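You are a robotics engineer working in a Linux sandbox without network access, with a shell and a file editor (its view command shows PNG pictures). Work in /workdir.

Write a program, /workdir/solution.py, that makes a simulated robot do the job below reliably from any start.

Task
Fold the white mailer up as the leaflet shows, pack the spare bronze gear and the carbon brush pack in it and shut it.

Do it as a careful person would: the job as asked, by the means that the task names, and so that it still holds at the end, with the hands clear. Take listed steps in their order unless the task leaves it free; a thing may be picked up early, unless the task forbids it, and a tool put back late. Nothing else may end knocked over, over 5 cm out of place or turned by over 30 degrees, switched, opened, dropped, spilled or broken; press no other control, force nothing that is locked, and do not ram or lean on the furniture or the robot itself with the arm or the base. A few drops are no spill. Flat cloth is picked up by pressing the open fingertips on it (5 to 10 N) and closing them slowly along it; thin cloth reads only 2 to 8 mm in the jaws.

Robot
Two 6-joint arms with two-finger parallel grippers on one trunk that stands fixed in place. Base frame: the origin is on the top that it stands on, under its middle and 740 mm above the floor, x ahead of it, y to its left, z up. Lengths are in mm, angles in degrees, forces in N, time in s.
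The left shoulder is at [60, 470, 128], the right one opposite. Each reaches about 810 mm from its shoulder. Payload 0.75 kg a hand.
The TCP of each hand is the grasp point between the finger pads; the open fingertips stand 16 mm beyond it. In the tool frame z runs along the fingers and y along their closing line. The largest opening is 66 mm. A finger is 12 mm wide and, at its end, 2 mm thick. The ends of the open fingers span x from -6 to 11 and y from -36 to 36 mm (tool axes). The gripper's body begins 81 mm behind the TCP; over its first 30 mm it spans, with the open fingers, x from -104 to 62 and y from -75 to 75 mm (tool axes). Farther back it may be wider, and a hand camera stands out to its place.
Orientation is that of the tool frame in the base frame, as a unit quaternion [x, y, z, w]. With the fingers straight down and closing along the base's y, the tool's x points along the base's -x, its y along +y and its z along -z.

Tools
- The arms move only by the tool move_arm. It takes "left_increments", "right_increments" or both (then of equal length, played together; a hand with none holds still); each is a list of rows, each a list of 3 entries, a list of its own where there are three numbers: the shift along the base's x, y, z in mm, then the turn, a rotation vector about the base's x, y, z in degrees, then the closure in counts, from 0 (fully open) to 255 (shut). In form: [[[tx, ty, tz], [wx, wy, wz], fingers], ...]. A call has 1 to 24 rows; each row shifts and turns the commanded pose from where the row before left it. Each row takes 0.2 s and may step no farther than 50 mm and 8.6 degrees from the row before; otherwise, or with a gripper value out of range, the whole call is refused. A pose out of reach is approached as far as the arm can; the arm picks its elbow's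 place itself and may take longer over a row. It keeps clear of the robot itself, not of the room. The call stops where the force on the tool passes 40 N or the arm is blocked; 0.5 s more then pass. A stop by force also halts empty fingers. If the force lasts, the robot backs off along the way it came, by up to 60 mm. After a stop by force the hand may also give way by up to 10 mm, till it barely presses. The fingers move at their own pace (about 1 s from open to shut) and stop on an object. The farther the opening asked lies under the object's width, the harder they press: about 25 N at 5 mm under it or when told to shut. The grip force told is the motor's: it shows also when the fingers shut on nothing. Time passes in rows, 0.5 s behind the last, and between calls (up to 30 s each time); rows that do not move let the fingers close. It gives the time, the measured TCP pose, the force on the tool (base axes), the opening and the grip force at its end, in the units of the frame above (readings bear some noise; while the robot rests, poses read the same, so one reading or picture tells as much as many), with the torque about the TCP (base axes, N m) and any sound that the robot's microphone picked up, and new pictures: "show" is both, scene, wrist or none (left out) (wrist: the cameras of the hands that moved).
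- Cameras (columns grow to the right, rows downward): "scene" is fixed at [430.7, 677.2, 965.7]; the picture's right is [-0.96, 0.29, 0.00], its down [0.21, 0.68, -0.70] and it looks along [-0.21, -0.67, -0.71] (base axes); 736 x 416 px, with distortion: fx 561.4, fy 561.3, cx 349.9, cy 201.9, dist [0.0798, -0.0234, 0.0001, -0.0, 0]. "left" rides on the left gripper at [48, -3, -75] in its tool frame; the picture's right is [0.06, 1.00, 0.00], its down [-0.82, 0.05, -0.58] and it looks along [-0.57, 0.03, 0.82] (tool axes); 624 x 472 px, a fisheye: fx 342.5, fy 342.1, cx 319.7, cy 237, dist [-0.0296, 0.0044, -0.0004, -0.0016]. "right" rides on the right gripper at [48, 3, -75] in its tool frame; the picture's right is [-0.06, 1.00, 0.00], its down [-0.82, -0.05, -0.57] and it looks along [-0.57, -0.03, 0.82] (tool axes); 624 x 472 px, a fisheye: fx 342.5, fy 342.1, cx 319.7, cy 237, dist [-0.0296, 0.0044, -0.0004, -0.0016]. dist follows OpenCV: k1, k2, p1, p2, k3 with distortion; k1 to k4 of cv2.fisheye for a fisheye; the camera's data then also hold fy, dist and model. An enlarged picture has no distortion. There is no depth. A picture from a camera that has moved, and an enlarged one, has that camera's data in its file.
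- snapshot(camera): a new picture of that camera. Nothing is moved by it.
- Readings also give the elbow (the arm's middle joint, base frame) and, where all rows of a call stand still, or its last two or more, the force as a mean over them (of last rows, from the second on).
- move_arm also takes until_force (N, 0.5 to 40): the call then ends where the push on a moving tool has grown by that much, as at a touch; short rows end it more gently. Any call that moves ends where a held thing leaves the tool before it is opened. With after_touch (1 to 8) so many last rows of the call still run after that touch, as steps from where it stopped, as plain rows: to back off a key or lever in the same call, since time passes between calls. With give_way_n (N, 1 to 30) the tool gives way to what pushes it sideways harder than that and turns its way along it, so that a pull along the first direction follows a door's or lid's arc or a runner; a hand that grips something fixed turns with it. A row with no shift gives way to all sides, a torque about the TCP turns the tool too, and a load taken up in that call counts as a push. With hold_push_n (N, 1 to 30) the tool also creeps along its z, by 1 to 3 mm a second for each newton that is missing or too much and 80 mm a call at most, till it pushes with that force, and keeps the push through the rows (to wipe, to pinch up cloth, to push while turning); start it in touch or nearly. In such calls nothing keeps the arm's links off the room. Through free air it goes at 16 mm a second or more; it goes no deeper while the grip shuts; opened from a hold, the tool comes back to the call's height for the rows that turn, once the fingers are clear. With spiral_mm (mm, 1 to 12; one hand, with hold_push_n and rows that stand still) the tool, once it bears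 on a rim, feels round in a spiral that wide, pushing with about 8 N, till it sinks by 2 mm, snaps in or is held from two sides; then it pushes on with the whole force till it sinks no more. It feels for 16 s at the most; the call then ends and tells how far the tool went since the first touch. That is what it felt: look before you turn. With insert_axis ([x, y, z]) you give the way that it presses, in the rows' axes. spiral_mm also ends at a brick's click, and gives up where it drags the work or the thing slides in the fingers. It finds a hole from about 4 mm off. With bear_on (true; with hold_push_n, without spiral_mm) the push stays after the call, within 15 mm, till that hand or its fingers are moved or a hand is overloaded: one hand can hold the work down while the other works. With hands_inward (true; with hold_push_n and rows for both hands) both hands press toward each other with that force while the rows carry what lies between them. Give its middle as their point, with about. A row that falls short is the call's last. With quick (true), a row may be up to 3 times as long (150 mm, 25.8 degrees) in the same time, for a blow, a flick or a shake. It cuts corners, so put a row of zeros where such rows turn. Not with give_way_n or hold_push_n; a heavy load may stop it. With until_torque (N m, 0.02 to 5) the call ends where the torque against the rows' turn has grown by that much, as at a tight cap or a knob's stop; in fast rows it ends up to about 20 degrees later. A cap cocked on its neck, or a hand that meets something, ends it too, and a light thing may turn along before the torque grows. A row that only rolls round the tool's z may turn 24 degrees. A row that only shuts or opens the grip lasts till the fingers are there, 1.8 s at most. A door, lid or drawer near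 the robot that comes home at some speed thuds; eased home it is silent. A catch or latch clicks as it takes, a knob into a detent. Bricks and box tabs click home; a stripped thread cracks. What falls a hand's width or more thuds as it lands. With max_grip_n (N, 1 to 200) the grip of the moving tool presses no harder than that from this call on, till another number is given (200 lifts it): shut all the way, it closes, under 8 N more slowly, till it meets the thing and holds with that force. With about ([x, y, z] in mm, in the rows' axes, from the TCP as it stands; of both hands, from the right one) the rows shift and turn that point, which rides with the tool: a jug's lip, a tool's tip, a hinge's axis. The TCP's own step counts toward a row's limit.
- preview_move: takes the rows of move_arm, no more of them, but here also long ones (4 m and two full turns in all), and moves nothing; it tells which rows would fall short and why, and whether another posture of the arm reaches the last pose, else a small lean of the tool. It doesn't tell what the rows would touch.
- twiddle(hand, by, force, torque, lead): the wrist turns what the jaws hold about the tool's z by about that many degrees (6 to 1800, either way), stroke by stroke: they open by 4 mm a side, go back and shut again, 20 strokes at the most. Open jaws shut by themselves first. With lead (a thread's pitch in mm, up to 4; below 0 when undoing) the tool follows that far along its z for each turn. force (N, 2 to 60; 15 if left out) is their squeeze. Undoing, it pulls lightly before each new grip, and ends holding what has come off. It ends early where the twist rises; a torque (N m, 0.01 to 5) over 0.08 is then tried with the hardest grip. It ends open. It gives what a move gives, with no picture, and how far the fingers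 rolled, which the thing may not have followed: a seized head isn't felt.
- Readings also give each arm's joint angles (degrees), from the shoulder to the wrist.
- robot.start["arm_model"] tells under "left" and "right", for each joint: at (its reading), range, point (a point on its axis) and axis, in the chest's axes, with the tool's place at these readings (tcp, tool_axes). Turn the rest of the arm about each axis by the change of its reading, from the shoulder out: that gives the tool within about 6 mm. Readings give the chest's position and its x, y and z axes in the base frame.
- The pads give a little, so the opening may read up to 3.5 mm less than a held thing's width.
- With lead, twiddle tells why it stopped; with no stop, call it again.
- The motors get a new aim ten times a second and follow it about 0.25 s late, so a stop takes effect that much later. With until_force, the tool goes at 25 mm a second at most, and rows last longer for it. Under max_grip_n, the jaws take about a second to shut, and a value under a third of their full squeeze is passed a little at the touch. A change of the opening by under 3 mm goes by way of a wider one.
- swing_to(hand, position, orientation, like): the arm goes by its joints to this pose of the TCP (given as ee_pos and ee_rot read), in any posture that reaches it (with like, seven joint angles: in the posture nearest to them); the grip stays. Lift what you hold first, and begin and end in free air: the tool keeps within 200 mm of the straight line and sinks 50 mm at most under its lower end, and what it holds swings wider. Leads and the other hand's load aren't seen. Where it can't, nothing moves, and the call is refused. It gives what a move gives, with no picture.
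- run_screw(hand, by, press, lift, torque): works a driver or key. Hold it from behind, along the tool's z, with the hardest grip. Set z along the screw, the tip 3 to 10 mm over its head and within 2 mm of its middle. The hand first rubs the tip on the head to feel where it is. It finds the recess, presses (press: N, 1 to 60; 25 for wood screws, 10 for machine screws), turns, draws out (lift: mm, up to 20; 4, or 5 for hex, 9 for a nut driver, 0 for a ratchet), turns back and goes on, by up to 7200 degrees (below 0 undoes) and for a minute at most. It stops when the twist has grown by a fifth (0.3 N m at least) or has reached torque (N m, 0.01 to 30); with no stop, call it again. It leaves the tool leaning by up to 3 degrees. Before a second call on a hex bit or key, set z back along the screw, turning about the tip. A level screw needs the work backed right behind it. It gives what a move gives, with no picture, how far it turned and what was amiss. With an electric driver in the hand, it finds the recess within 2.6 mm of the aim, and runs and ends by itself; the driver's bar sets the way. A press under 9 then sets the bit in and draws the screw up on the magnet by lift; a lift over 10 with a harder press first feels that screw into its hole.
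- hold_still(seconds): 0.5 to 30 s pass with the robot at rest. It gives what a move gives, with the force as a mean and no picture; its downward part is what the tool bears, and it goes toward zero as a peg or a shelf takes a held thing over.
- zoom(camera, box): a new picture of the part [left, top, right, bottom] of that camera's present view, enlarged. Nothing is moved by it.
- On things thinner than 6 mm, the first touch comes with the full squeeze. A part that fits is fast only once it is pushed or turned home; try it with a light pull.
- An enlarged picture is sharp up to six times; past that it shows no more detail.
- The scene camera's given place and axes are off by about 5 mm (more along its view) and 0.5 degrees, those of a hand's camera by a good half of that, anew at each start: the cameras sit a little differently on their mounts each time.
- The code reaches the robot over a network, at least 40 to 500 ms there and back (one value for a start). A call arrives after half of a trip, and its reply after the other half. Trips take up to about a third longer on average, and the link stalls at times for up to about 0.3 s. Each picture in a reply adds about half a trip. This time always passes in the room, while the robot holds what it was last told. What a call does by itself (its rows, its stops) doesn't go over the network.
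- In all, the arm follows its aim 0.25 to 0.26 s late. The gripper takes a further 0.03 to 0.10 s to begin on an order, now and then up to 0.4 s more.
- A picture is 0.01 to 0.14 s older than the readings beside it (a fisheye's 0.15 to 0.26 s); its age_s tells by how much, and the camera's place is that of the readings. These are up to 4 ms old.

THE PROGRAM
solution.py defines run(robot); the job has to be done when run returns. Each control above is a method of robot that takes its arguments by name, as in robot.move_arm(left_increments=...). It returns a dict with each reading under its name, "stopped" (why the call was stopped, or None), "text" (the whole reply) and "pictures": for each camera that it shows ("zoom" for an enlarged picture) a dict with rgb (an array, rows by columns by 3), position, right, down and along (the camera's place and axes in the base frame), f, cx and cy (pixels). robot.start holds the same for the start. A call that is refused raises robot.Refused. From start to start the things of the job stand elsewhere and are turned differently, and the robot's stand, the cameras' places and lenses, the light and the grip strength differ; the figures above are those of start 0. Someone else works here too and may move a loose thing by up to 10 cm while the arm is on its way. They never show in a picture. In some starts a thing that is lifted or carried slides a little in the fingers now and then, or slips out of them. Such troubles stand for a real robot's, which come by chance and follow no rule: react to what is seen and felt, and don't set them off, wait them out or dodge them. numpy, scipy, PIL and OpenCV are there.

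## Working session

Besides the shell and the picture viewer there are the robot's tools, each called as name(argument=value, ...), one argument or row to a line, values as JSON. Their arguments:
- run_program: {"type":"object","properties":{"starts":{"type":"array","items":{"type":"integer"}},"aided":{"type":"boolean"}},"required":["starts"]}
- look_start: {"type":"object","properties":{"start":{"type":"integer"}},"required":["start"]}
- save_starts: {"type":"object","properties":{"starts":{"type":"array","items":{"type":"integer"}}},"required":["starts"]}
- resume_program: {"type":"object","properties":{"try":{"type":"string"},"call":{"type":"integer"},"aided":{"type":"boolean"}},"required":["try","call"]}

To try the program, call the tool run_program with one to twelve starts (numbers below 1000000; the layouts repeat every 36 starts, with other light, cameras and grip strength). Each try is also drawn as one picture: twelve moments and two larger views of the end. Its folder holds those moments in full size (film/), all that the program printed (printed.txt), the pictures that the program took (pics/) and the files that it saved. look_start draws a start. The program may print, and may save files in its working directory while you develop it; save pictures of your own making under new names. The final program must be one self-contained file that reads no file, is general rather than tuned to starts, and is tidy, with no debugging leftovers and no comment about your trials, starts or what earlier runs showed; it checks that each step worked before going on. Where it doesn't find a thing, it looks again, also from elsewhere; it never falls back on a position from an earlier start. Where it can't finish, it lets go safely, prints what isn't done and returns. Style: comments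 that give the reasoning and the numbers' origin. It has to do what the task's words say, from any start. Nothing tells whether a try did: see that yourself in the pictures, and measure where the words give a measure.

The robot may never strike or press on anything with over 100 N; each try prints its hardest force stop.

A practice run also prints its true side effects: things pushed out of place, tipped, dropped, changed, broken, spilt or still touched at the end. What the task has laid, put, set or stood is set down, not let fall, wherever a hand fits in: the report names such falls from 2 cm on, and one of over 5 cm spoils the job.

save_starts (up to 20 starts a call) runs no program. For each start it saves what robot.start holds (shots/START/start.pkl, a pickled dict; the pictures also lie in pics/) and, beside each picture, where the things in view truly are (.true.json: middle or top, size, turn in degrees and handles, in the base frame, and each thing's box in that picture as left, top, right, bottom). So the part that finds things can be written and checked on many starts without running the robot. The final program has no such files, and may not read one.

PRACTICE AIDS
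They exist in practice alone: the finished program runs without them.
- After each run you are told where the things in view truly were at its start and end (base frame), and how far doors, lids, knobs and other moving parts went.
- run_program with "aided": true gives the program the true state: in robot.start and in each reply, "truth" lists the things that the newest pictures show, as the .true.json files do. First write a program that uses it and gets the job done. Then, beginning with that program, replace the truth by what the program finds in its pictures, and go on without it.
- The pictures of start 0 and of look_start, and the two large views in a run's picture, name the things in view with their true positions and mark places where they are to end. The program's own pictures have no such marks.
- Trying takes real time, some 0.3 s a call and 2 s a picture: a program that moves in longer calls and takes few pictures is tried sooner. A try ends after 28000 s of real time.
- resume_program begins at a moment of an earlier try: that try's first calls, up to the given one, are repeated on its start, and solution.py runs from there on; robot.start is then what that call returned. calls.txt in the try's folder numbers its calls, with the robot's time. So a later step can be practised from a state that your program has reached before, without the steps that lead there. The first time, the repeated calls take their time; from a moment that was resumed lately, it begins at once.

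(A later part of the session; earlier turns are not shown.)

```bash
cd /workdir; cat src/30_arm.py; cat dev/debug.py
```

```text
# ---------------------------------------------------------------- the arms
JOINTS = [0, 1, 3, 4, 5, 6]                 # of the seven readings; the third joint is fixed
TIP = np.array([2.5, 0.0, 14.5])            # middle of the fingertips in the tool frame, pads pressed in
# Measured on slow to-and-fro moves: a joint trails its command by its dead band, and sags with its load.
DEAD_BAND = np.radians([0.2, 0.2, 0.43, 0.2, 0.22, 0.22])
BAND_GROWTH = np.radians([0.0, 0.1, 0.0, 0.0, 0.0, 0.0])          # per N m
SAG = np.radians([0.0, -0.14, -0.14, -0.7, -0.1, 0.0])          # per N m
STIFFNESS = np.array([43, 265, 227, 25, 45, 15])               # N m per radian
# An arm's calibration: joint zero errors (6), bending per N m at joints 2 to 5 (4), camera mount (3 + 3).
ARM_MEAN = np.r_[np.zeros(6), np.radians([0, -0.3, 0.1, 0.3]), np.zeros(6)]
ARM_SPREAD = np.r_[np.radians([1, 1.5, 1.5, 2.5, 2, 2.5]), np.radians([.08, .12, .4, .3]), [2.5] * 3,
                   np.radians([.25] * 3)]
JOINT_PLAY = np.radians([0.07, 0.07, 0.1, 0.15, 0.15, 0.15])    # what the calibration leaves unexplained


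class Arm:
    """Kinematics of one arm, with what is known of its errors and of its commanded pose."""

    def __init__(self, start, hand):
        model = start['arm_model'][hand]
        chest = np.array(start['chest position'], float)
        self.hand = hand
        self.at = np.radians(np.array(model['at'])[JOINTS])
        self.limits = np.radians(np.array(model['range'])[JOINTS])
        self.points = np.array(model['point'])[JOINTS] + chest
        self.axes = np.array([unit(a) for a in np.array(model['axis'])[JOINTS]])
        self.tcp = np.array(model['tcp']) + chest
        self.tool = Rotation.from_matrix(np.array(model['tool_axes']).T).as_matrix()
        self.calibration = ARM_MEAN.copy()
        self.read(start)
        self.command = self.forward(self.q + SAG * self.load(self.q))[:2]
        self.aim = self.q.copy()            # joint angles last asked for
        self.side = np.zeros(6)             # which edge of its dead band each joint stands on
        self.grip = self.trimmed = 0

    def read(self, reply):
        # The pose is told more finely than the joint angles, so the angles are refined from it.
        q = np.radians(np.array(reply[self.hand + '_joint angles'])[JOINTS])
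        p = np.array(reply[self.hand + '_ee_pos'], float)
        R = Rotation.from_quat(reply[self.hand + '_ee_rot']).as_matrix()
        p0, R0, J = self.forward(q)[:3]
        J = J * np.array([1, 1, 1, 150, 150, 150])[:, None]
        self.q = q + np.linalg.solve(J.T @ J + 2500 * np.eye(6), J.T @ np.r_[p - p0, 150 * log_rot(R @ R0.T)])
        self.reading = (p, R)
        self.width = reply[self.hand + '_width']
        self.force = np.array(reply[self.hand + '_force'], float)

    def forward(self, q):
        """TCP, tool axes, Jacobian, joint axes and joint points at these angles."""
        R, t, axes, points = np.eye(3), np.zeros(3), np.empty((6, 3)), np.empty((6, 3))
        for i in range(6):
            axes[i], points[i] = R @ self.axes[i], R @ self.points[i] + t
            R = R @ turn(self.axes[i], q[i] - self.at[i])
            t = points[i] - R @ self.points[i]
        p = R @ self.tcp + t
        return p, R @ self.tool, np.vstack([np.cross(axes, p - points).T, axes.T]), axes, points

    def load(self, q):
        """Gravity torque on each joint (N m), from rough link masses."""
        p, R, _, axes, at = self.forward(q)
        mass = np.array([0, 0.8, 0.32, 0.41, 0.12, 0.6])
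        centre = np.array([at[0], .3 * at[1] + .7 * at[2], .5 * (at[2] + at[3]), .3 * at[3] + .7 * at[4], at[5],
                           p + R @ [-15, 0, -85]])
        beyond = np.cumsum(mass[::-1])[::-1]
        lever = np.cumsum((mass[:, None] * centre)[::-1], 0)[::-1] - beyond[:, None] * at
        return -9.81e-3 * (lever[:, 1] * axes[:, 0] - lever[:, 0] * axes[:, 1])

    def error(self, q, calibration=None):
        """True joint angles less the motors' readings."""
        c = self.calibration if calibration is None else calibration
        return c[:6] + np.r_[0, c[6:10], 0] * self.load(q)

    def pose(self, q=None):
        """True place of the fingertips' middle and true tool axes."""
        q = self.q if q is None else q
        p, R = self.forward(q + self.error(q))[:2]
        return p + R @ TIP, R

    def solve(self, tip, R, q):
        """Motor angles near q that truly put the fingertips there; None where out of reach."""
        p, error = tip - R @ TIP, self.error(q)
        q = q.copy()
        for i in range(40):
            p0, R0, J = self.forward(q + error)[:3]
            J = J * np.array([1, 1, 1, 200, 200, 200])[:, None]
            miss = np.r_[p - p0, 200 * log_rot(R @ R0.T)]
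            if i > 1 and np.abs(miss).max() < 0.05:
                inside = np.all(q > self.limits[:, 0] + .02) and np.all(q < self.limits[:, 1] - .02)
                return q if inside else None
            step = np.linalg.solve(J.T @ J + 4 * np.eye(6), J.T @ miss)
            q += step * min(1.0, 0.3 / (np.abs(step).max() + 1e-12))
            if i % 4 == 0:
                error = self.error(q)
        return None

    def posture(self, tip, R, wrist):
        """Motor angles for a pose with the wrist bent down (+1) or up (-1), whatever the present ones."""
        toward = tip - 200 * R[:, 2] - self.points[0]
        for roll in (0, 1.5, -1.5):
            for twist in (0, 1.5, -1.5):
                q = self.solve(tip, R, np.array([np.arctan2(toward[1], toward[0]), .2, 2, roll, wrist, twist]))
                if q is not None and q[4] * wrist > 0:
                    return q
        return None

    def give(self, q, force):
        """How far the joints must be sent beyond q for the fingertips to push with that force."""
        _, R, J = self.forward(q)[:3]
        return (J[:3] + np.cross(J[3:].T, R @ TIP).T).T @ force * 1e-3 / STIFFNESS

    def lead(self, q):
        load = self.load(q)
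        return (DEAD_BAND + BAND_GROWTH * np.abs(load)) * self.side + SAG * load

    def row(self, q, grip):
        """The row of move_arm that brings the motors to q: the command leads by the dead band and the sag."""
        self.side = np.clip(self.side + (q - self.aim) / np.radians(0.08), -1, 1)
        self.aim, self.grip = q, grip
        p, R = self.forward(q + self.lead(q))[:2]
        shift, twist = p - self.command[0], np.degrees(log_rot(R @ self.command[1].T))
        share = min(1.0, 49.5 / (np.linalg.norm(shift) + 1e-9), 8.5 / (np.linalg.norm(twist) + 1e-9))
        self.command = (self.command[0] + share * shift, exp_rot(share * np.radians(twist)) @ self.command[1])
        return [(share * shift).tolist(), (share * twist).tolist(), int(round(grip))]

    def restart(self, hanging):
        """After a stop. A hand that rests on nothing has sagged below its new command by the time it is read."""
        self.command = self.forward(self.q + SAG * self.load(self.q))[:2] if hanging else self.reading
        self.aim, self.side, self.trimmed = self.q.copy(), np.zeros(6), 0

    def trim(self, gain):
        """In free air the readings tell where the command lies; it is never told."""
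        p, R = self.forward(self.q + self.lead(self.q))[:2]
        p0, R0 = self.command
        if self.trimmed > 2 and np.linalg.norm(p - p0) > 5:
            return                          # it has met something
        self.trimmed += 1
        self.command = (p0 + gain * (p - p0), exp_rot(gain * log_rot(R @ R0.T)) @ R0)
        self.aim = self.q.copy()


# ---------------------------------------------------------------- DEV harness
import pickle, os, traceback, time
T0 = time.time()
np.set_printoptions(precision=1, suppress=True, linewidth=170)
DBG = dict(calls=0, truth={}, fresh=set(), n=0)
def log(*a):
    with open('log.txt', 'a') as f: print(*a, file=f)
SHORT = {'front wall': 'front', 'back wall': 'back', 'lid': 'lid', 'tuck flap': 'flap'}
for _k, _s in (('right', '+'), ('left', '-')):
    SHORT.update({_k + ' front ear': 'front ear' + _s, _k + ' back ear': 'back ear' + _s, _k + ' outer wall': 'outer' + _s,
                  _k + ' wall top': 'top' + _s, _k + ' inner wall': 'inner' + _s, _k + ' lid wing': 'wing' + _s})
def abbr(n): return n.replace('front ear', 'fe').replace('back ear', 'be').replace('outer', 'o').replace('inner', 'i').replace('top', 't').replace('wing', 'w')
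def debug_call(rig, tool):
    DBG['calls'] += 1; DBG['clock'] = rig.reply.get('clock', DBG.get('clock'))
    DBG['fresh'] = set()
    for t in rig.reply.get('truth', []):
        DBG['truth'][t['name']] = t; DBG['fresh'].add(t['name'])
    for l in rig.reply['text'].split('\n'):
        if not l.startswith(('clock', 'left_', 'right_', 'chest', 'left joints', 'right joints', 'stops so far')) and 'times; it has' not in l and l.strip() not in ('', 'taken') and not l.startswith('taken'):
            log('   !', l[:200])
def truth_line():
    o = []
    for n in DBG['truth']:
        t = DBG['truth'][n]
        if n not in DBG['fresh']: continue
        if n == 'white mailer':
            m = f"M({t['centre'][0]:.0f},{t['centre'][1]:.0f},{t['centre'][2]:.0f}) y{t['yaw']:.0f} t{t['tilt']}"
            if m != DBG.get('m'): DBG['m'] = m; o.insert(0, m)
        elif 'now' in t and abs(t['now'] - DBG.setdefault('told', {}).get(n, 0)) > .9: DBG['told'][n] = t['now']; o.append(f"{abbr(SHORT[n[13:]])}={t['now']:.0f}")
    return ' '.join(o)
def debug_move(rig, paths):
    M, c = rig.tracker.frame(); o = f"#{DBG['calls']} {DBG['clock']:.0f}s/{time.time() - T0:.0f}"
    for h in paths:
        a = rig.arms[h]
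        o += f" {h[0].upper()}{rig.local(h)[0]} e{M.T @ (a.pose()[0] - rig.goal[h].tip)} F{np.round(M.T @ a.force).astype(int)}" + (f" w{a.width}" if 0.3 < a.width < 65 else '') + (f' q{np.degrees(a.q[3:]).astype(int)}' if a.q[4] < .3 else '')
    log(o, '|', truth_line())
    with open('rec.pkl', 'ab') as f:
        pickle.dump({h: (a.q, a.command, a.force, a.side, DBG['calls']) for h, a in rig.arms.items() if h in paths}, f)
def debug_match(tr, cam, source, agree, in_view, good, x):
    sd = np.sqrt(np.diag(tr.P))
    log(f"#{DBG['calls']} match {source} {agree}/{in_view} {'ok' if good else 'BAD'} ({x[0]:.1f},{x[1]:.1f}) y{np.degrees(x[2]):.1f} sd{sd[:2]}",
        ' '.join(f'{abbr(n)}={a:.0f}~{s:.0f}' for n, a, s in zip(HINGES, x[CREASES], sd[CREASES]) if abs(a) > 3), '|', truth_line())
    im = cv2.resize(cam.rgb[:, :, ::-1], None, fx=1, fy=1)
    px = tr.linearise(cam, source, np.r_[x, np.zeros(6)] if source != 'scene' else x)[0]
    for p in px: cv2.circle(im, (int(p[0] * 16), int(p[1] * 16)), 14, (0, 0, 255), -1, cv2.LINE_AA, 4)
    cv2.imwrite(f"m{DBG['calls']:03d}_{source}.jpg", im)
def checkpoint(rig, name):
    if len(name) > 3: see(rig, 'zoom', w=130)
    r, rep = rig.robot, rig.reply; rig.robot = rig.reply = None
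    st = dict(rig.__dict__); st['arms'] = {h: a.__dict__ for h, a in rig.arms.items()}; st['goal'] = {h: (g.tip, g.R, g.grip, g.force) for h, g in rig.goal.items()}; st['tracker'] = {k: v for k, v in rig.tracker.__dict__.items() if k != 'arms'}
    pickle.dump((st, DBG), open(f'ck_{name}.pkl', 'wb')); rig.robot, rig.reply = r, rep
    T = DBG['truth']; m = T.get('white mailer')
    state = ' '.join(f"{abbr(SHORT[n[13:]])}={t['now']:.0f}" for n, t in sorted(T.items()) if abs(t.get('now', 0)) > 2.5)
    log(f"== checkpoint {name} call {DBG['calls']} {DBG['clock']:.0f}s", f"M({m['centre'][0]:.0f},{m['centre'][1]:.0f}) y{m['yaw']:.0f}" if m else '', state)
def restore(robot, path):
    st, d = pickle.load(open(path, 'rb')); DBG.update(d); DBG['told'] = {}; DBG['m'] = ''
    rig = Rig.__new__(Rig); rig.__dict__.update(st); rig.robot, rig.reply = robot, robot.start
    rig.goal = {h: Aim(*(g if len(g) > 2 else (*g, 0))) for h, g in st['goal'].items()}
    rig.arms = {}
    for h in HANDS:
        a = rig.arms[h] = Arm.__new__(Arm); a.__dict__.update(st['arms'][h])
    rig.tracker = Tracker.__new__(Tracker); rig.tracker.__dict__.update(st['tracker']); rig.tracker.arms = rig.arms
    return rig
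def truth_place(rig, mm=1., deg=.5):
    t = DBG['truth']['white mailer']; rig.tracker.put(t['centre'][0], t['centre'][1], np.radians(t['yaw']), mm, deg)
def see(rig, *src, w=170, at=(0, 30, 30)):
    """pictures for me: zoom on the mailer, hand cameras"""
    for s in src or ('zoom',):
        if s == 'zoom':
            if 'scene' not in DBG: DBG['scene'] = rig.call('snapshot', camera='scene')['pictures']['scene']
            c = Camera(DBG['scene']); M, o = rig.tracker.frame(); P = o + M @ np.array(at, float)
            x, y = c.project(P); r = w * 1.5 * c.f[0] / np.linalg.norm(P - c.p)
            rig.call('zoom', camera='scene', box=[int(max(0, x - r)), int(max(0, y - r * .565)), int(min(736, x + r)), int(min(416, y + r * .565))])
        else: rig.call('snapshot', camera=s)
        log(f"#{DBG['calls']} see {s} |", truth_line())
def guarded(f):
    def run(robot):
        for t in robot.start.get('truth', []): DBG['truth'][t['name']] = t
        try: f(robot)
        except Exception: log(traceback.format_exc()[-900:]); print('EXC')
    return run
```

```bash
cd /workdir; ls runs | tail -12; grep -n "checkpoint" runs/073_start36/log.txt; awk '/checkpoint F/{f=1} f' runs/073_start36/log.txt | cut -c1-230 | head -60
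```

```text
072_start37
072_start44
072_start62
072_start63
073_start36
073_start39
073_start41
073_start44
073_start45
073_start49
073_start53
073_start60
26:== checkpoint cal call 23 33s M(238,-30) y102 
50:== checkpoint get_ready call 52 68s M(238,-30) y102 
59:== checkpoint F call 60 80s M(185,0) y90 
113:    log('##', name); step(rig); checkpoint(rig, step.__name__)
== checkpoint F call 60 80s M(185,0) y90 
#62 88s/165 R[-40.2 -79.9  38.1] e[ 1.8  0.2 -0.4] F[-11   6   0] L[14.7 34.4 29.7] e[-0.3  1.4 -0.3] F[8 3 2] | 
#63 89s/166 L[15.7 32.8 17.1] e[ 0.7 -0.2 -0.9] F[-1  0  4] q[  32   16 -129] | 
#64 91s/169 L[17.8 34.   1.4] e[ 2.8  1.  -1.6] F[ 0 -3 22] q[  39   14 -136] | 
#65 91s/170 R[-42.1 -81.   22.6] e[-0.1  1.4  0.1] F[ 1 -1  4] | 
#67 match right 186/189 ok (189.8,2.0) y90.6 sd[1.2 1.1]  | 
#68 94s/177 R[-42.  -76.6  16.2] e[-0.   0.7 -0.3] F[ 1 -2  4] | 
   strain 12.543782305213444
#69 95s/179 R[-42.4 -76.7   9.5] e[-0.4  0.6  2.5] F[-1 -1 11] | 
#70 96s/181 R[-41.7 -74.8   9.8] e[ 0.3 -4.5  1.3] F[ 15 -11  -3] | 
#71 99s/185 R[-40.2 -61.6  18.9] e[1.8 0.2 2.4] F[ 6 -3 -7] | front=1
#72 100s/188 R[-43.2 -84.6  22.5] e[-1.2 -2.2 -0. ] F[-11   8   0] | 
#74 match right 180/181 ok (189.3,1.4) y90.4 sd[1.2 1.1]  | 
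#75 102s/194 R[-42.9 -76.3  14.2] e[-0.9  2.1 -3.3] F[ 14 -10  -3] | 
   strain 12.514605054327086
#76 103s/197 R[-41.3 -77.3   9.6] e[0.7 1.  2.6] F[ 2 -2  8] | 
#77 104s/199 R[-41.5 -74.7  11.5] e[ 0.5 -4.3  2.9] F[ 16 -11  -4] | 
#78 107s/204 R[-39.5 -60.3  19.1] e[2.5 1.5 2.5] F[ 3 -2 -7] | 
#79 108s/205 R[-42.9 -84.3  24.4] e[-0.9 -2.   1.8] F[-11   7   1] | 
#81 match right 185/186 ok (189.2,1.3) y90.3 sd[1.2 1.1]  | 
#82 110s/211 R[-41.1 -74.2  18.3] e[0.9 2.1 0.8] F[ 1 -2  3] | 
   strain 12.59907382821295
#83 112s/215 R[-41.9 -77.6   9.6] e[ 0.1 -1.3  2.6] F[ 4 -3 12] | 
#84 113s/217 R[-41.2 -74.4   9.8] e[ 0.8 -4.1  1.1] F[ 15 -11  -4] | 
#85 115s/222 R[-42.  -67.8  19. ] e[ 0.  -6.1  2.4] F[ 5 -3 -6] | M(184,-1,2) y89 t0 front=0
#86 116s/224 R[-41.7 -84.7  22.6] e[ 0.3 -2.4  0. ] F[-10   7   0] | 
#88 match right 174/175 ok (188.6,0.7) y89.7 sd[1.2 1.1]  | 
#89 118s/232 R[-40.7 -78.5  18.3] e[1.3 0.8 0.7] F[ 16 -10  -2] | 
   strain 12.646265690267906
#90 120s/235 R[-41.6 -78.5   9.5] e[0.4 0.8 2.4] F[ 4 -4 12] | 
#91 121s/237 R[-43.6 -74.2   9.9] e[-1.6 -3.9  1.4] F[ 16 -11  -2] | 
#92 123s/241 R[-39.6 -61.   19.4] e[2.4 0.6 2.9] F[ 6 -3 -6] | 
#93 124s/243 R[-44.1 -83.2  21.4] e[-2.1 -0.9 -1.1] F[-11   7   0] | 
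#95 match right 174/177 ok (188.3,0.6) y89.6 sd[1.2 1. ]  | 
#96 126s/249 R[-41.6 -74.8  16.9] e[ 0.4  2.6 -0.5] F[2 0 5] | 
   strain 12.614212884614824
#97 128s/252 R[-41.8 -77.8   9.8] e[ 0.2 -0.5  2.7] F[-1  0  9] | 
#98 129s/254 R[-41.7 -74.4  10.9] e[ 0.3 -4.1  2.1] F[ 16 -10  -3] | front=2
#99 131s/258 R[-40.  -60.5  19.2] e[2.  1.2 2.4] F[ 3 -1 -7] | M(183,-1,2) y89 t0 front=1
#100 132s/261 R[-43.3 -85.5  23.2] e[-1.3 -3.2  0.7] F[-11   8   0] | 
#102 match right 178/178 ok (187.5,0.2) y89.0 sd[1.2 1. ]  | 
#103 134s/267 R[-40.1 -76.7  19.2] e[1.9 1.6 1.5] F[15 -9 -2] | 
   strain 12.718888245292748
#104 136s/269 R[-42.9 -79.3   9.6] e[-0.9 -1.   2.6] F[ 1 -2 12] | 
#105 137s/271 R[-41.7 -74.3   9.6] e[ 0.3 -4.   1. ] F[ 15 -11  -3] | 
#106 139s/276 R[-43.7 -71.7  18.2] e[ -1.7 -10.1   1.6] F[ 4 -4 -7] | M(182,-2,2) y88 t0
#107 142s/281 R[-35.4 -18.6  54.8] e[ 6.6 26.3 -4.8] F[13 -7 -3] | 
#108 144s/284 R[-41.7 -81.4  19.8] e[ 0.3  0.9 -2.8] F[ 2 -1  4] | 
#110 match right 176/177 ok (186.8,-0.3) y88.5 sd[1.2 1. ]  | 
Traceback (most recent call last):
  File "solution.py", line 1794, in run
    try: f(robot)
         ~^^^^^^^
  File "solution.py", line 1806, in run
    log('##', name); step(rig); checkpoint(rig, step.__name__)
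                     ~~~~^^^^^
  File "solution.py", line 1658, in raise_walls
    raise_front_wall(rig)
    ~~~~~~~~~~~~~~~~^^^^^
  File "solution.py", line 1283, in raise_front_wall
```

```bash
cd /workdir; awk '/checkpoint B/{f=1} f' runs/073_start44/log.txt | grep -v "strain" | cut -c1-150 | head -42; echo; awk '/checkpoint B/{f=1} f' runs/073_start41/log.txt | grep -v strain| cut -c1-150 | head -24
```

```text
== checkpoint B call 106 154s M(305,7) y90 front=76 fe-=-15 fe+=-15
#107 157s/322 L[ 70.1 150.   88. ] e[ 0.1  0.  -2. ] F[ 0 -1  5] R[-91.  161.7  67.8] e[ 1.2 -0.3 -0.8] F[-9  1 -1] | 
#108 158s/324 L[ 50.2 162.   18.7] e[0.2 0.  0.7] F[-1 -2  5] q[35 14 40] | 
#109 160s/327 L[ 52.4 163.    1.6] e[ 2.4  1.  -1.4] F[-2 -2 16] q[45 13 30] | M(304,7,2) y90 t0
#110 162s/330 R[-98.  162.1  22. ] e[-1.8  0.1 -0.6] F[1 0 5] | 
#112 match right 188/209 ok (301.5,5.0) y90.0 sd[0.9 1.1] front=76~0 fe+=-15~0 fe-=-15~0 | 
#113 164s/336 R[-91.  162.6  16.6] e[0.1 0.6 0. ] F[-8  1  3] | 
#114 166s/339 R[-91.6 162.5   9. ] e[-0.5  0.5  2. ] F[-1  0 15] | 
#115 167s/343 R[-88.4 162.6   8.8] e[-4.3  0.6  0.8] F[-18   3  11] | 
#116 169s/347 R[-88.  162.7  13.2] e[-3.8  0.7 -2.8] F[-3  0 -9] | w-=6
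#117 172s/353 R[-61.8 164.8  48. ] e[ 1.4  2.8 -3.4] F[-9  0 -1] | w-=7
#118 173s/356 R[-97.5 161.8  21.7] e[-1.4 -0.2 -0.9] F[ 1 -1  6] | 
#120 match right 194/208 ok (301.2,5.0) y89.9 sd[0.9 1.2] front=76~0 fe+=-15~0 fe-=-15~0 w-=8~1 | M(304,8,2) y90 t0
#121 176s/364 R[-91.4 162.7  17.5] e[0.8 0.7 0.5] F[-8  1  2] | 
#122 177s/366 R[-92.  162.4   9.4] e[0.2 0.4 2.4] F[ 0  0 15] | 
#123 178s/368 R[-86.8 161.2   8.6] e[-2.7 -0.8  0.2] F[-17   3   9] | 
#124 180s/372 R[-85.6 161.6  15.3] e[-1.5 -0.4 -1.1] F[-3  1 -8] | w-=14
#125 181s/373 R[-95.8 161.8  23.9] e[ 0.3 -0.2  1.4] F[ 9 -2 -4] | w-=8
#127 match right 188/204 ok (301.1,5.1) y89.9 sd[0.9 1.2] front=76~0 fe+=-15~0 fe-=-15~0 w-=9~1 | 
#128 184s/379 R[-89.8 161.8  16.6] e[ 0.3 -0.2 -0.8] F[-7  1  2] | 
#129 185s/382 R[-91.1 162.2   9.2] e[-0.9  0.2  2.1] F[-8  2 13] | 
#130 186s/384 R[-86.6 161.7   9.3] e[-2.4 -0.3  1.1] F[-14   3   8] | 
#131 188s/388 R[-85.3 162.3  14.9] e[-1.2  0.3 -1.3] F[-2  0 -8] | w-=16
#132 189s/390 R[-95.5 161.5  23.5] e[ 0.6 -0.5  1. ] F[ 9 -2 -5] | w-=8
#134 match right 192/208 ok (301.0,5.3) y90.0 sd[0.9 1.1] front=76~0 fe+=-15~0 fe-=-15~0 w-=9~1 | 
#135 192s/395 R[-92.5 161.4  17.5] e[ 0.7 -0.6  0.3] F[-8  2  1] | 
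#136 193s/398 R[-93.5 162.9   9. ] e[-0.4  0.9  2. ] F[-1 -2 15] | 
#137 194s/400 R[-87.  162.2   8.9] e[-2.9  0.2  0.9] F[-16   3  10] | 
#138 197s/404 R[-85.2 162.4  15.1] e[-1.1  0.4 -1. ] F[-1  0 -8] | w-=16
#139 197s/405 R[-96.3 162.   22.9] e[-0.2 -0.   0.4] F[11 -1 -4] | w-=8
#141 match right 186/203 ok (300.9,5.1) y90.0 sd[0.9 1.1] front=76~0 fe+=-15~0 fe-=-15~0 w-=9~1 | 
#142 200s/411 R[-91.  163.9  16.1] e[ 0.2  1.9 -0.9] F[-8  1  2] | 
#143 201s/413 R[-91.9 161.6   9.3] e[-0.7 -0.4  2.3] F[-1  0 11] | 
#144 203s/416 R[-86.3 160.3   8.9] e[-2.1 -1.7  0.5] F[-13   1   6] | 
#145 205s/419 R[-85.  160.9  16.1] e[-0.9 -1.1 -0.3] F[ 1 -1 -8] | w-=16
#146 206s/421 R[-96.4 162.   22.8] e[-0.3  0.   0.2] F[10 -2 -4] | w-=9
#148 match right 187/203 ok (301.1,5.1) y90.0 sd[0.9 1.1] front=76~0 fe+=-15~0 fe-=-15~0 w-=9~1 | 
#149 208s/427 R[-90.9 162.   17.6] e[1.3 0.  0.2] F[-8  1 -1] | 
#150 210s/429 R[-93.6 162.6   9. ] e[-1.5  0.6  2. ] F[-6  1 15] | 
#151 211s/431 R[-87.8 161.6   9.2] e[-3.6 -0.4  1.2] F[-10   2   1] | 
#152 213s/435 R[-85.5 162.2  16.3] e[-1.4  0.2  0.3] F[ 1  0 -8] | w-=15
#153 214s/437 R[-96.3 161.5  23.8] e[-0.1 -0.5  1.2] F[10 -2 -5] | w-=8

== checkpoint B call 152 252s M(303,4) y90 front=79 fe-=-31 fe+=-31
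#153 256s/462 L[ 70.7 151.   87.7] e[ 0.7  1.  -2.3] F[ 0 -2  4] R[-91.5 162.4  67.1] e[ 0.6  0.4 -1.4] F[-8  2  1] | 
#154 258s/464 L[ 50.4 162.8  16.8] e[ 0.4  0.8 -1.2] F[ 1 -1  4] q[35 14 41] | 
#155 260s/467 L[ 52.2 163.2   1.4] e[ 2.2  1.2 -1.6] F[-6 -4 14] q[44 12 32] | M(303,5,2) y90 t0
#156 262s/470 R[-96.8 163.4  21.6] e[-0.7  1.4 -1. ] F[0 0 4] | 
#158 match right 192/205 ok (298.5,4.6) y89.9 sd[0.9 1. ] front=79~0 fe+=-31~1 fe-=-30~1 | 
#159 265s/477 R[-90.8 161.9  16.3] e[ 0.3 -0.1 -0.3] F[-7  1  2] | 
#160 267s/480 R[-91.1 162.4   8.9] e[-0.   0.4  1.9] F[ 0 -1 14] | 
#161 268s/482 R[-89.2 161.5   8.6] e[-5.1 -0.5  0.7] F[-18   3  10] | 
#162 271s/486 R[-87.7 161.7  13.3] e[-3.6 -0.3 -2.7] F[-2  0 -8] | w-=5
#163 274s/493 R[-65.3 161.3  50.4] e[-2.1 -0.7 -0.9] F[-18   1  11] | w-=57
#164 276s/496 R[-96.  163.1  21.8] e[ 0.1  1.1 -0.7] F[2 0 4] | w-=26
#166 match right 204/211 ok (297.7,5.0) y89.9 sd[0.9 1.1] front=79~0 fe+=-31~1 fe-=-31~1 w-=26~1 | 
#167 280s/505 R[-101.6  166.4   24.7] e[ 0.8 -0.9 -0.5] F[2 0 4] | 
#168 282s/509 R[-79.3 166.9  43.8] e[ 0.1 -0.4  2.2] F[ 2 -1 -8] | w-=40
#169 284s/513 R[-94.2 161.2  27.3] e[-0.8 -0.8 -0.9] F[1 0 4] w14.5 | w-=45
#170 285s/515 R[-95.1 161.1  26.8] e[-1.7 -0.9 -1.3] F[-1  1  3] w1.8 | w-=51
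== checkpoint bw call 170 285s M(303,5) y90 front=79 fe-=-31 w-=51 fe+=-31
#171 287s/519 L[ 47.7 158.9  27.8] e[-1.4  0.7  2.8] F[ 0  0 -7] q[33 15 43] | 
#172 289s/523 L[63.4  6.6 29.4] e[ 1.4 -3.4 -0.6] F[6 7 2] | 
#173 290s/525 L[60.9 10.6 17.8] e[-1.1  0.6 -1.7] F[-1 -1  5] | 
#174 292s/529 L[63.3  9.9  3.6] e[ 1.3 -0.1 -0.8] F[-1  0 24] | 
#176 299s/544 R[-97.4 103.2  97.2] e[ -3.9 -10.4  -0.7] F[  7 -11  -4] w2.0 | M(304,5,2) y90 t0 o+=1 w-=49 back=42 be+=-2 lid=4
#177 300s/547 R[-97.5 103.3  97.4] e[-0.2  0.1  0.1] F[ 2  3 -6] w1.8 | 
```

```bash
cd /workdir; for s in 41 49; do awk '/checkpoint raise_walls/{f=1} f' runs/073_start$s/log.txt | cut -c1-210 | head -26; echo; done
```

```text
== checkpoint raise_walls call 206 370s M(218,5) y91 back=146 front=79 be-=-8 fe-=-31 w-=12 be+=-8 fe+=-31
## folding the ears in
#207 375s/710 L[156.2  -2.3  55.8] e[ 1.   0.7 -1.5] F[-1 -1  5] w54.0 | 
#208 377s/713 L[114.3  -2.8  20.3] e[-0.7  0.2 -0.6] F[5 3 3] w54.0 | back=76
#209 379s/716 L[116.9  -2.    4.5] e[ 1.9  1.  -1.4] F[-7 -2 16] w54.0 | 
#210 383s/724 R[-146.6   92.2    3.3] e[-1.   1.4  0.6] F[ 0 -1  5] | 
   ! stopped in row 3 (right hand): the force on the tool passed its limit at 40 N (the readings are from after the stop); the commanded pose is now the measured one
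#211 384s/726 R[-143.4   93.4    3.9] e[0. 0. 0.] F[-1  0  2] | M(218,4,2) y90 t0
#212 388s/736 R[-48.9  38.   18.3] e[3.5 8.  2.1] F[-8  5  2] | M(228,45,2) y94 t0 be-=91 back=74
#213 392s/743 R[-137.8   24.2   50.5] e[ 1.8 -3.2  2.6] F[ 7 -5 -5] | M(233,48,2) y97 t0 be-=45
#214 395s/749 R[-133.   -89.1    7.3] e[ 0.2 -0.  -0.6] F[ 1 -1  6] | 
#215 396s/752 R[-98.  -89.8   6.9] e[ 0.2 -0.8 -1.1] F[-6  6  3] | 
#216 402s/764 R[-51.5 -50.4  14.1] e[ -3.6 -14.8   1.3] F[-7  6  1] | 
#217 405s/769 R[-140.6  -25.6   46.4] e[-1.   0.1  1.2] F[ 7 -6 -5] | 
#218 407s/772 L[113.5  -4.7  44.9] e[-2.9 -2.5  4.9] F[-2  0 -7] w54.0 | M(232,47,2) y98 t0
#219 410s/776 L[160.8 -22.3  97. ] e[ 0.8 -2.3  2. ] F[-2 -1 -7] R[-160.1  -20.8   95. ] e[-0.1 -0.8  0. ] F[ 6 -6 -2] | 
#221 match left 43/182 BAD (222.9,4.2) y89.7 sd[2.9 2.9] front=60~5 back=66~5 fe+=-31~0 be+=-7~1 fe-=85~7 be-=85~7 w-=13~1 | 
#222 match right 20/233 BAD (214.3,2.5) y91.0 sd[2.9 2.9] front=69~5 back=67~5 fe+=-31~0 be+=-7~1 fe-=86~7 be-=85~7 w-=13~1 | 
#223 match scene 94/390 BAD (238.8,-2.2) y94.6 sd[6.7 6.7] front=73~5 back=66~5 fe+=-31~0 be+=-7~1 fe-=88~7 be-=83~7 w-=13~1 | 
   search scene 80.0 [232.   48.   96.5]
#223 match scene 155/355 BAD (231.6,47.0) y97.6 sd[14. 14.] front=74~5 back=63~5 fe+=-31~0 be+=-7~1 fe-=83~7 be-=83~7 w-=13~1 | 
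#224 match left 45/176 BAD (225.5,10.8) y89.9 sd[9. 9.] front=62~5 back=67~5 fe+=-31~0 be+=-7~1 fe-=85~7 be-=85~7 w-=13~1 | 
   search left 36.0 [ 548.  -540.    96.5]
#224 match left 88/153 BAD (549.7,-518.2) y93.5 sd[14. 14.] front=72~5 back=72~5 fe+=-31~0 be+=-7~1 fe-=85~7 be-=85~7 w-=13~1 | 
#225 match right 131/217 ok (230.6,44.7) y97.7 sd[1.2 1. ] front=78~1 back=58~1 fe+=-31~0 be+=-7~1 fe-=85~7 be-=88~2 w-=13~1 | 
#226 match left 108/138 ok (231.0,45.1) y97.6 sd[0.9 0.8] front=78~0 back=58~1 fe+=-31~0 be+=-7~1 fe-=85~7 be-=88~2 w-=13~1 | 

== checkpoint raise_walls call 189 284s M(216,9) y90 back=146 front=76 be-=-7 fe-=-18 w-=12 be+=-7 fe+=-18
## folding the ears in
#190 288s/574 L[155.8  -3.3  56.1] e[ 0.6 -0.3 -1.2] F[0 1 3] w54.1 | 
#191 289s/576 L[114.4  -2.7  20.4] e[-0.6  0.3 -0.4] F[7 3 2] w54.1 | back=74
#192 291s/579 L[117.4  -1.2   3.9] e[ 2.4  1.8 -2. ] F[-1  2 12] w54.1 | 
#193 294s/586 R[-146.    91.6    7.1] e[-0.6  1.2 -1. ] F[1 0 6] | 
#194 296s/589 R[-112.2   91.8    6.8] e[-1.8  1.4 -1.3] F[-13   3   5] | 
#195 300s/599 R[-50.4  33.7  13.9] e[2.  5.4 0.2] F[-12   5   3] | M(216,9,8) y90 t5 o+=4 be-=157 front=81 back=79 w-=116
#196 303s/607 R[-138.5   24.9   45.6] e[ 1.  -0.6  0.7] F[ 9 -6 -5] | M(216,9,2) y90 t0 o+=0 be-=78 w-=57
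#197 306s/612 R[-141.9  -85.4    6. ] e[-0.7 -1.  -0.8] F[ 1 -1  6] | front=76 back=68
#198 307s/615 R[-104.8  -84.     6.8] e[ 1.4  0.5 -0.1] F[-6  6  3] | 
#199 312s/626 R[-49.3 -42.4  14.6] e[-1.4 -6.1  1.1] F[-9 10  4] | fe-=172 front=68
#200 315s/632 R[-139.7  -27.2   46.3] e[-0.1 -0.6 -0.3] F[ 7 -8 -6] | fe-=89
#201 317s/635 L[115.3  -3.6  40.9] e[ 0.3 -0.6  0.9] F[-1  0 -6] w54.1 | 
#202 319s/639 L[160.3 -19.1  95.6] e[0.3 0.9 0.6] F[-1  0 -6] R[-159.2  -19.    95.3] e[0.8 1.  0.3] F[ 8 -8 -1] | 
#204 match left 175/208 ok (211.9,6.4) y90.2 sd[1.2 1. ] front=69~1 back=68~0 fe+=-17~0 be+=-6~0 fe-=85~7 be-=84~5 w-=12~1 | 
#205 match right 197/240 ok (212.3,6.2) y90.4 sd[0.8 0.9] front=69~0 back=68~0 fe+=-17~0 be+=-6~0 fe-=89~1 be-=79~1 w-=12~1 | 
#206 see zoom | 
== checkpoint ears_right call 206 321s M(216,9) y90 back=68 front=68 be-=78 fe-=89 w-=57 be+=-7 fe+=-17
#207 324s/650 R[-156.2   -4.3   56.2] e[-1.1 -1.3 -1.1] F[0 0 4] w54.1 | 
#208 325s/652 R[-114.3   -2.3   21.5] e[0.7 0.7 0.6] F[-7  4  4] w54.1 | 
#209 327s/655 R[-116.7   -0.8    4.4] e[-1.7  2.2 -1.4] F[-2  1 18] w54.1 | 
#210 330s/661 L[146.2  90.6   0.7] e[0.4 0.  0.7] F[ 7 -2 11] | 
   ! stopped in row 2 (left hand): the force on the tool passed its limit at 40 N (the readings are from after the stop); the commanded pose is now the measured one
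#211 330s/663 L[143.1  91.6   1.2] e[0. 0. 0.] F[0 0 0] | 
#212 335s/674 L[50.1 39.7 20. ] e[-2.3  8.6  2.5] F[12  6  5] | M(233,-53,2) y80 t0 fe-=146 be+=26 w+=-2 be-=144 back=80 w-=83
```

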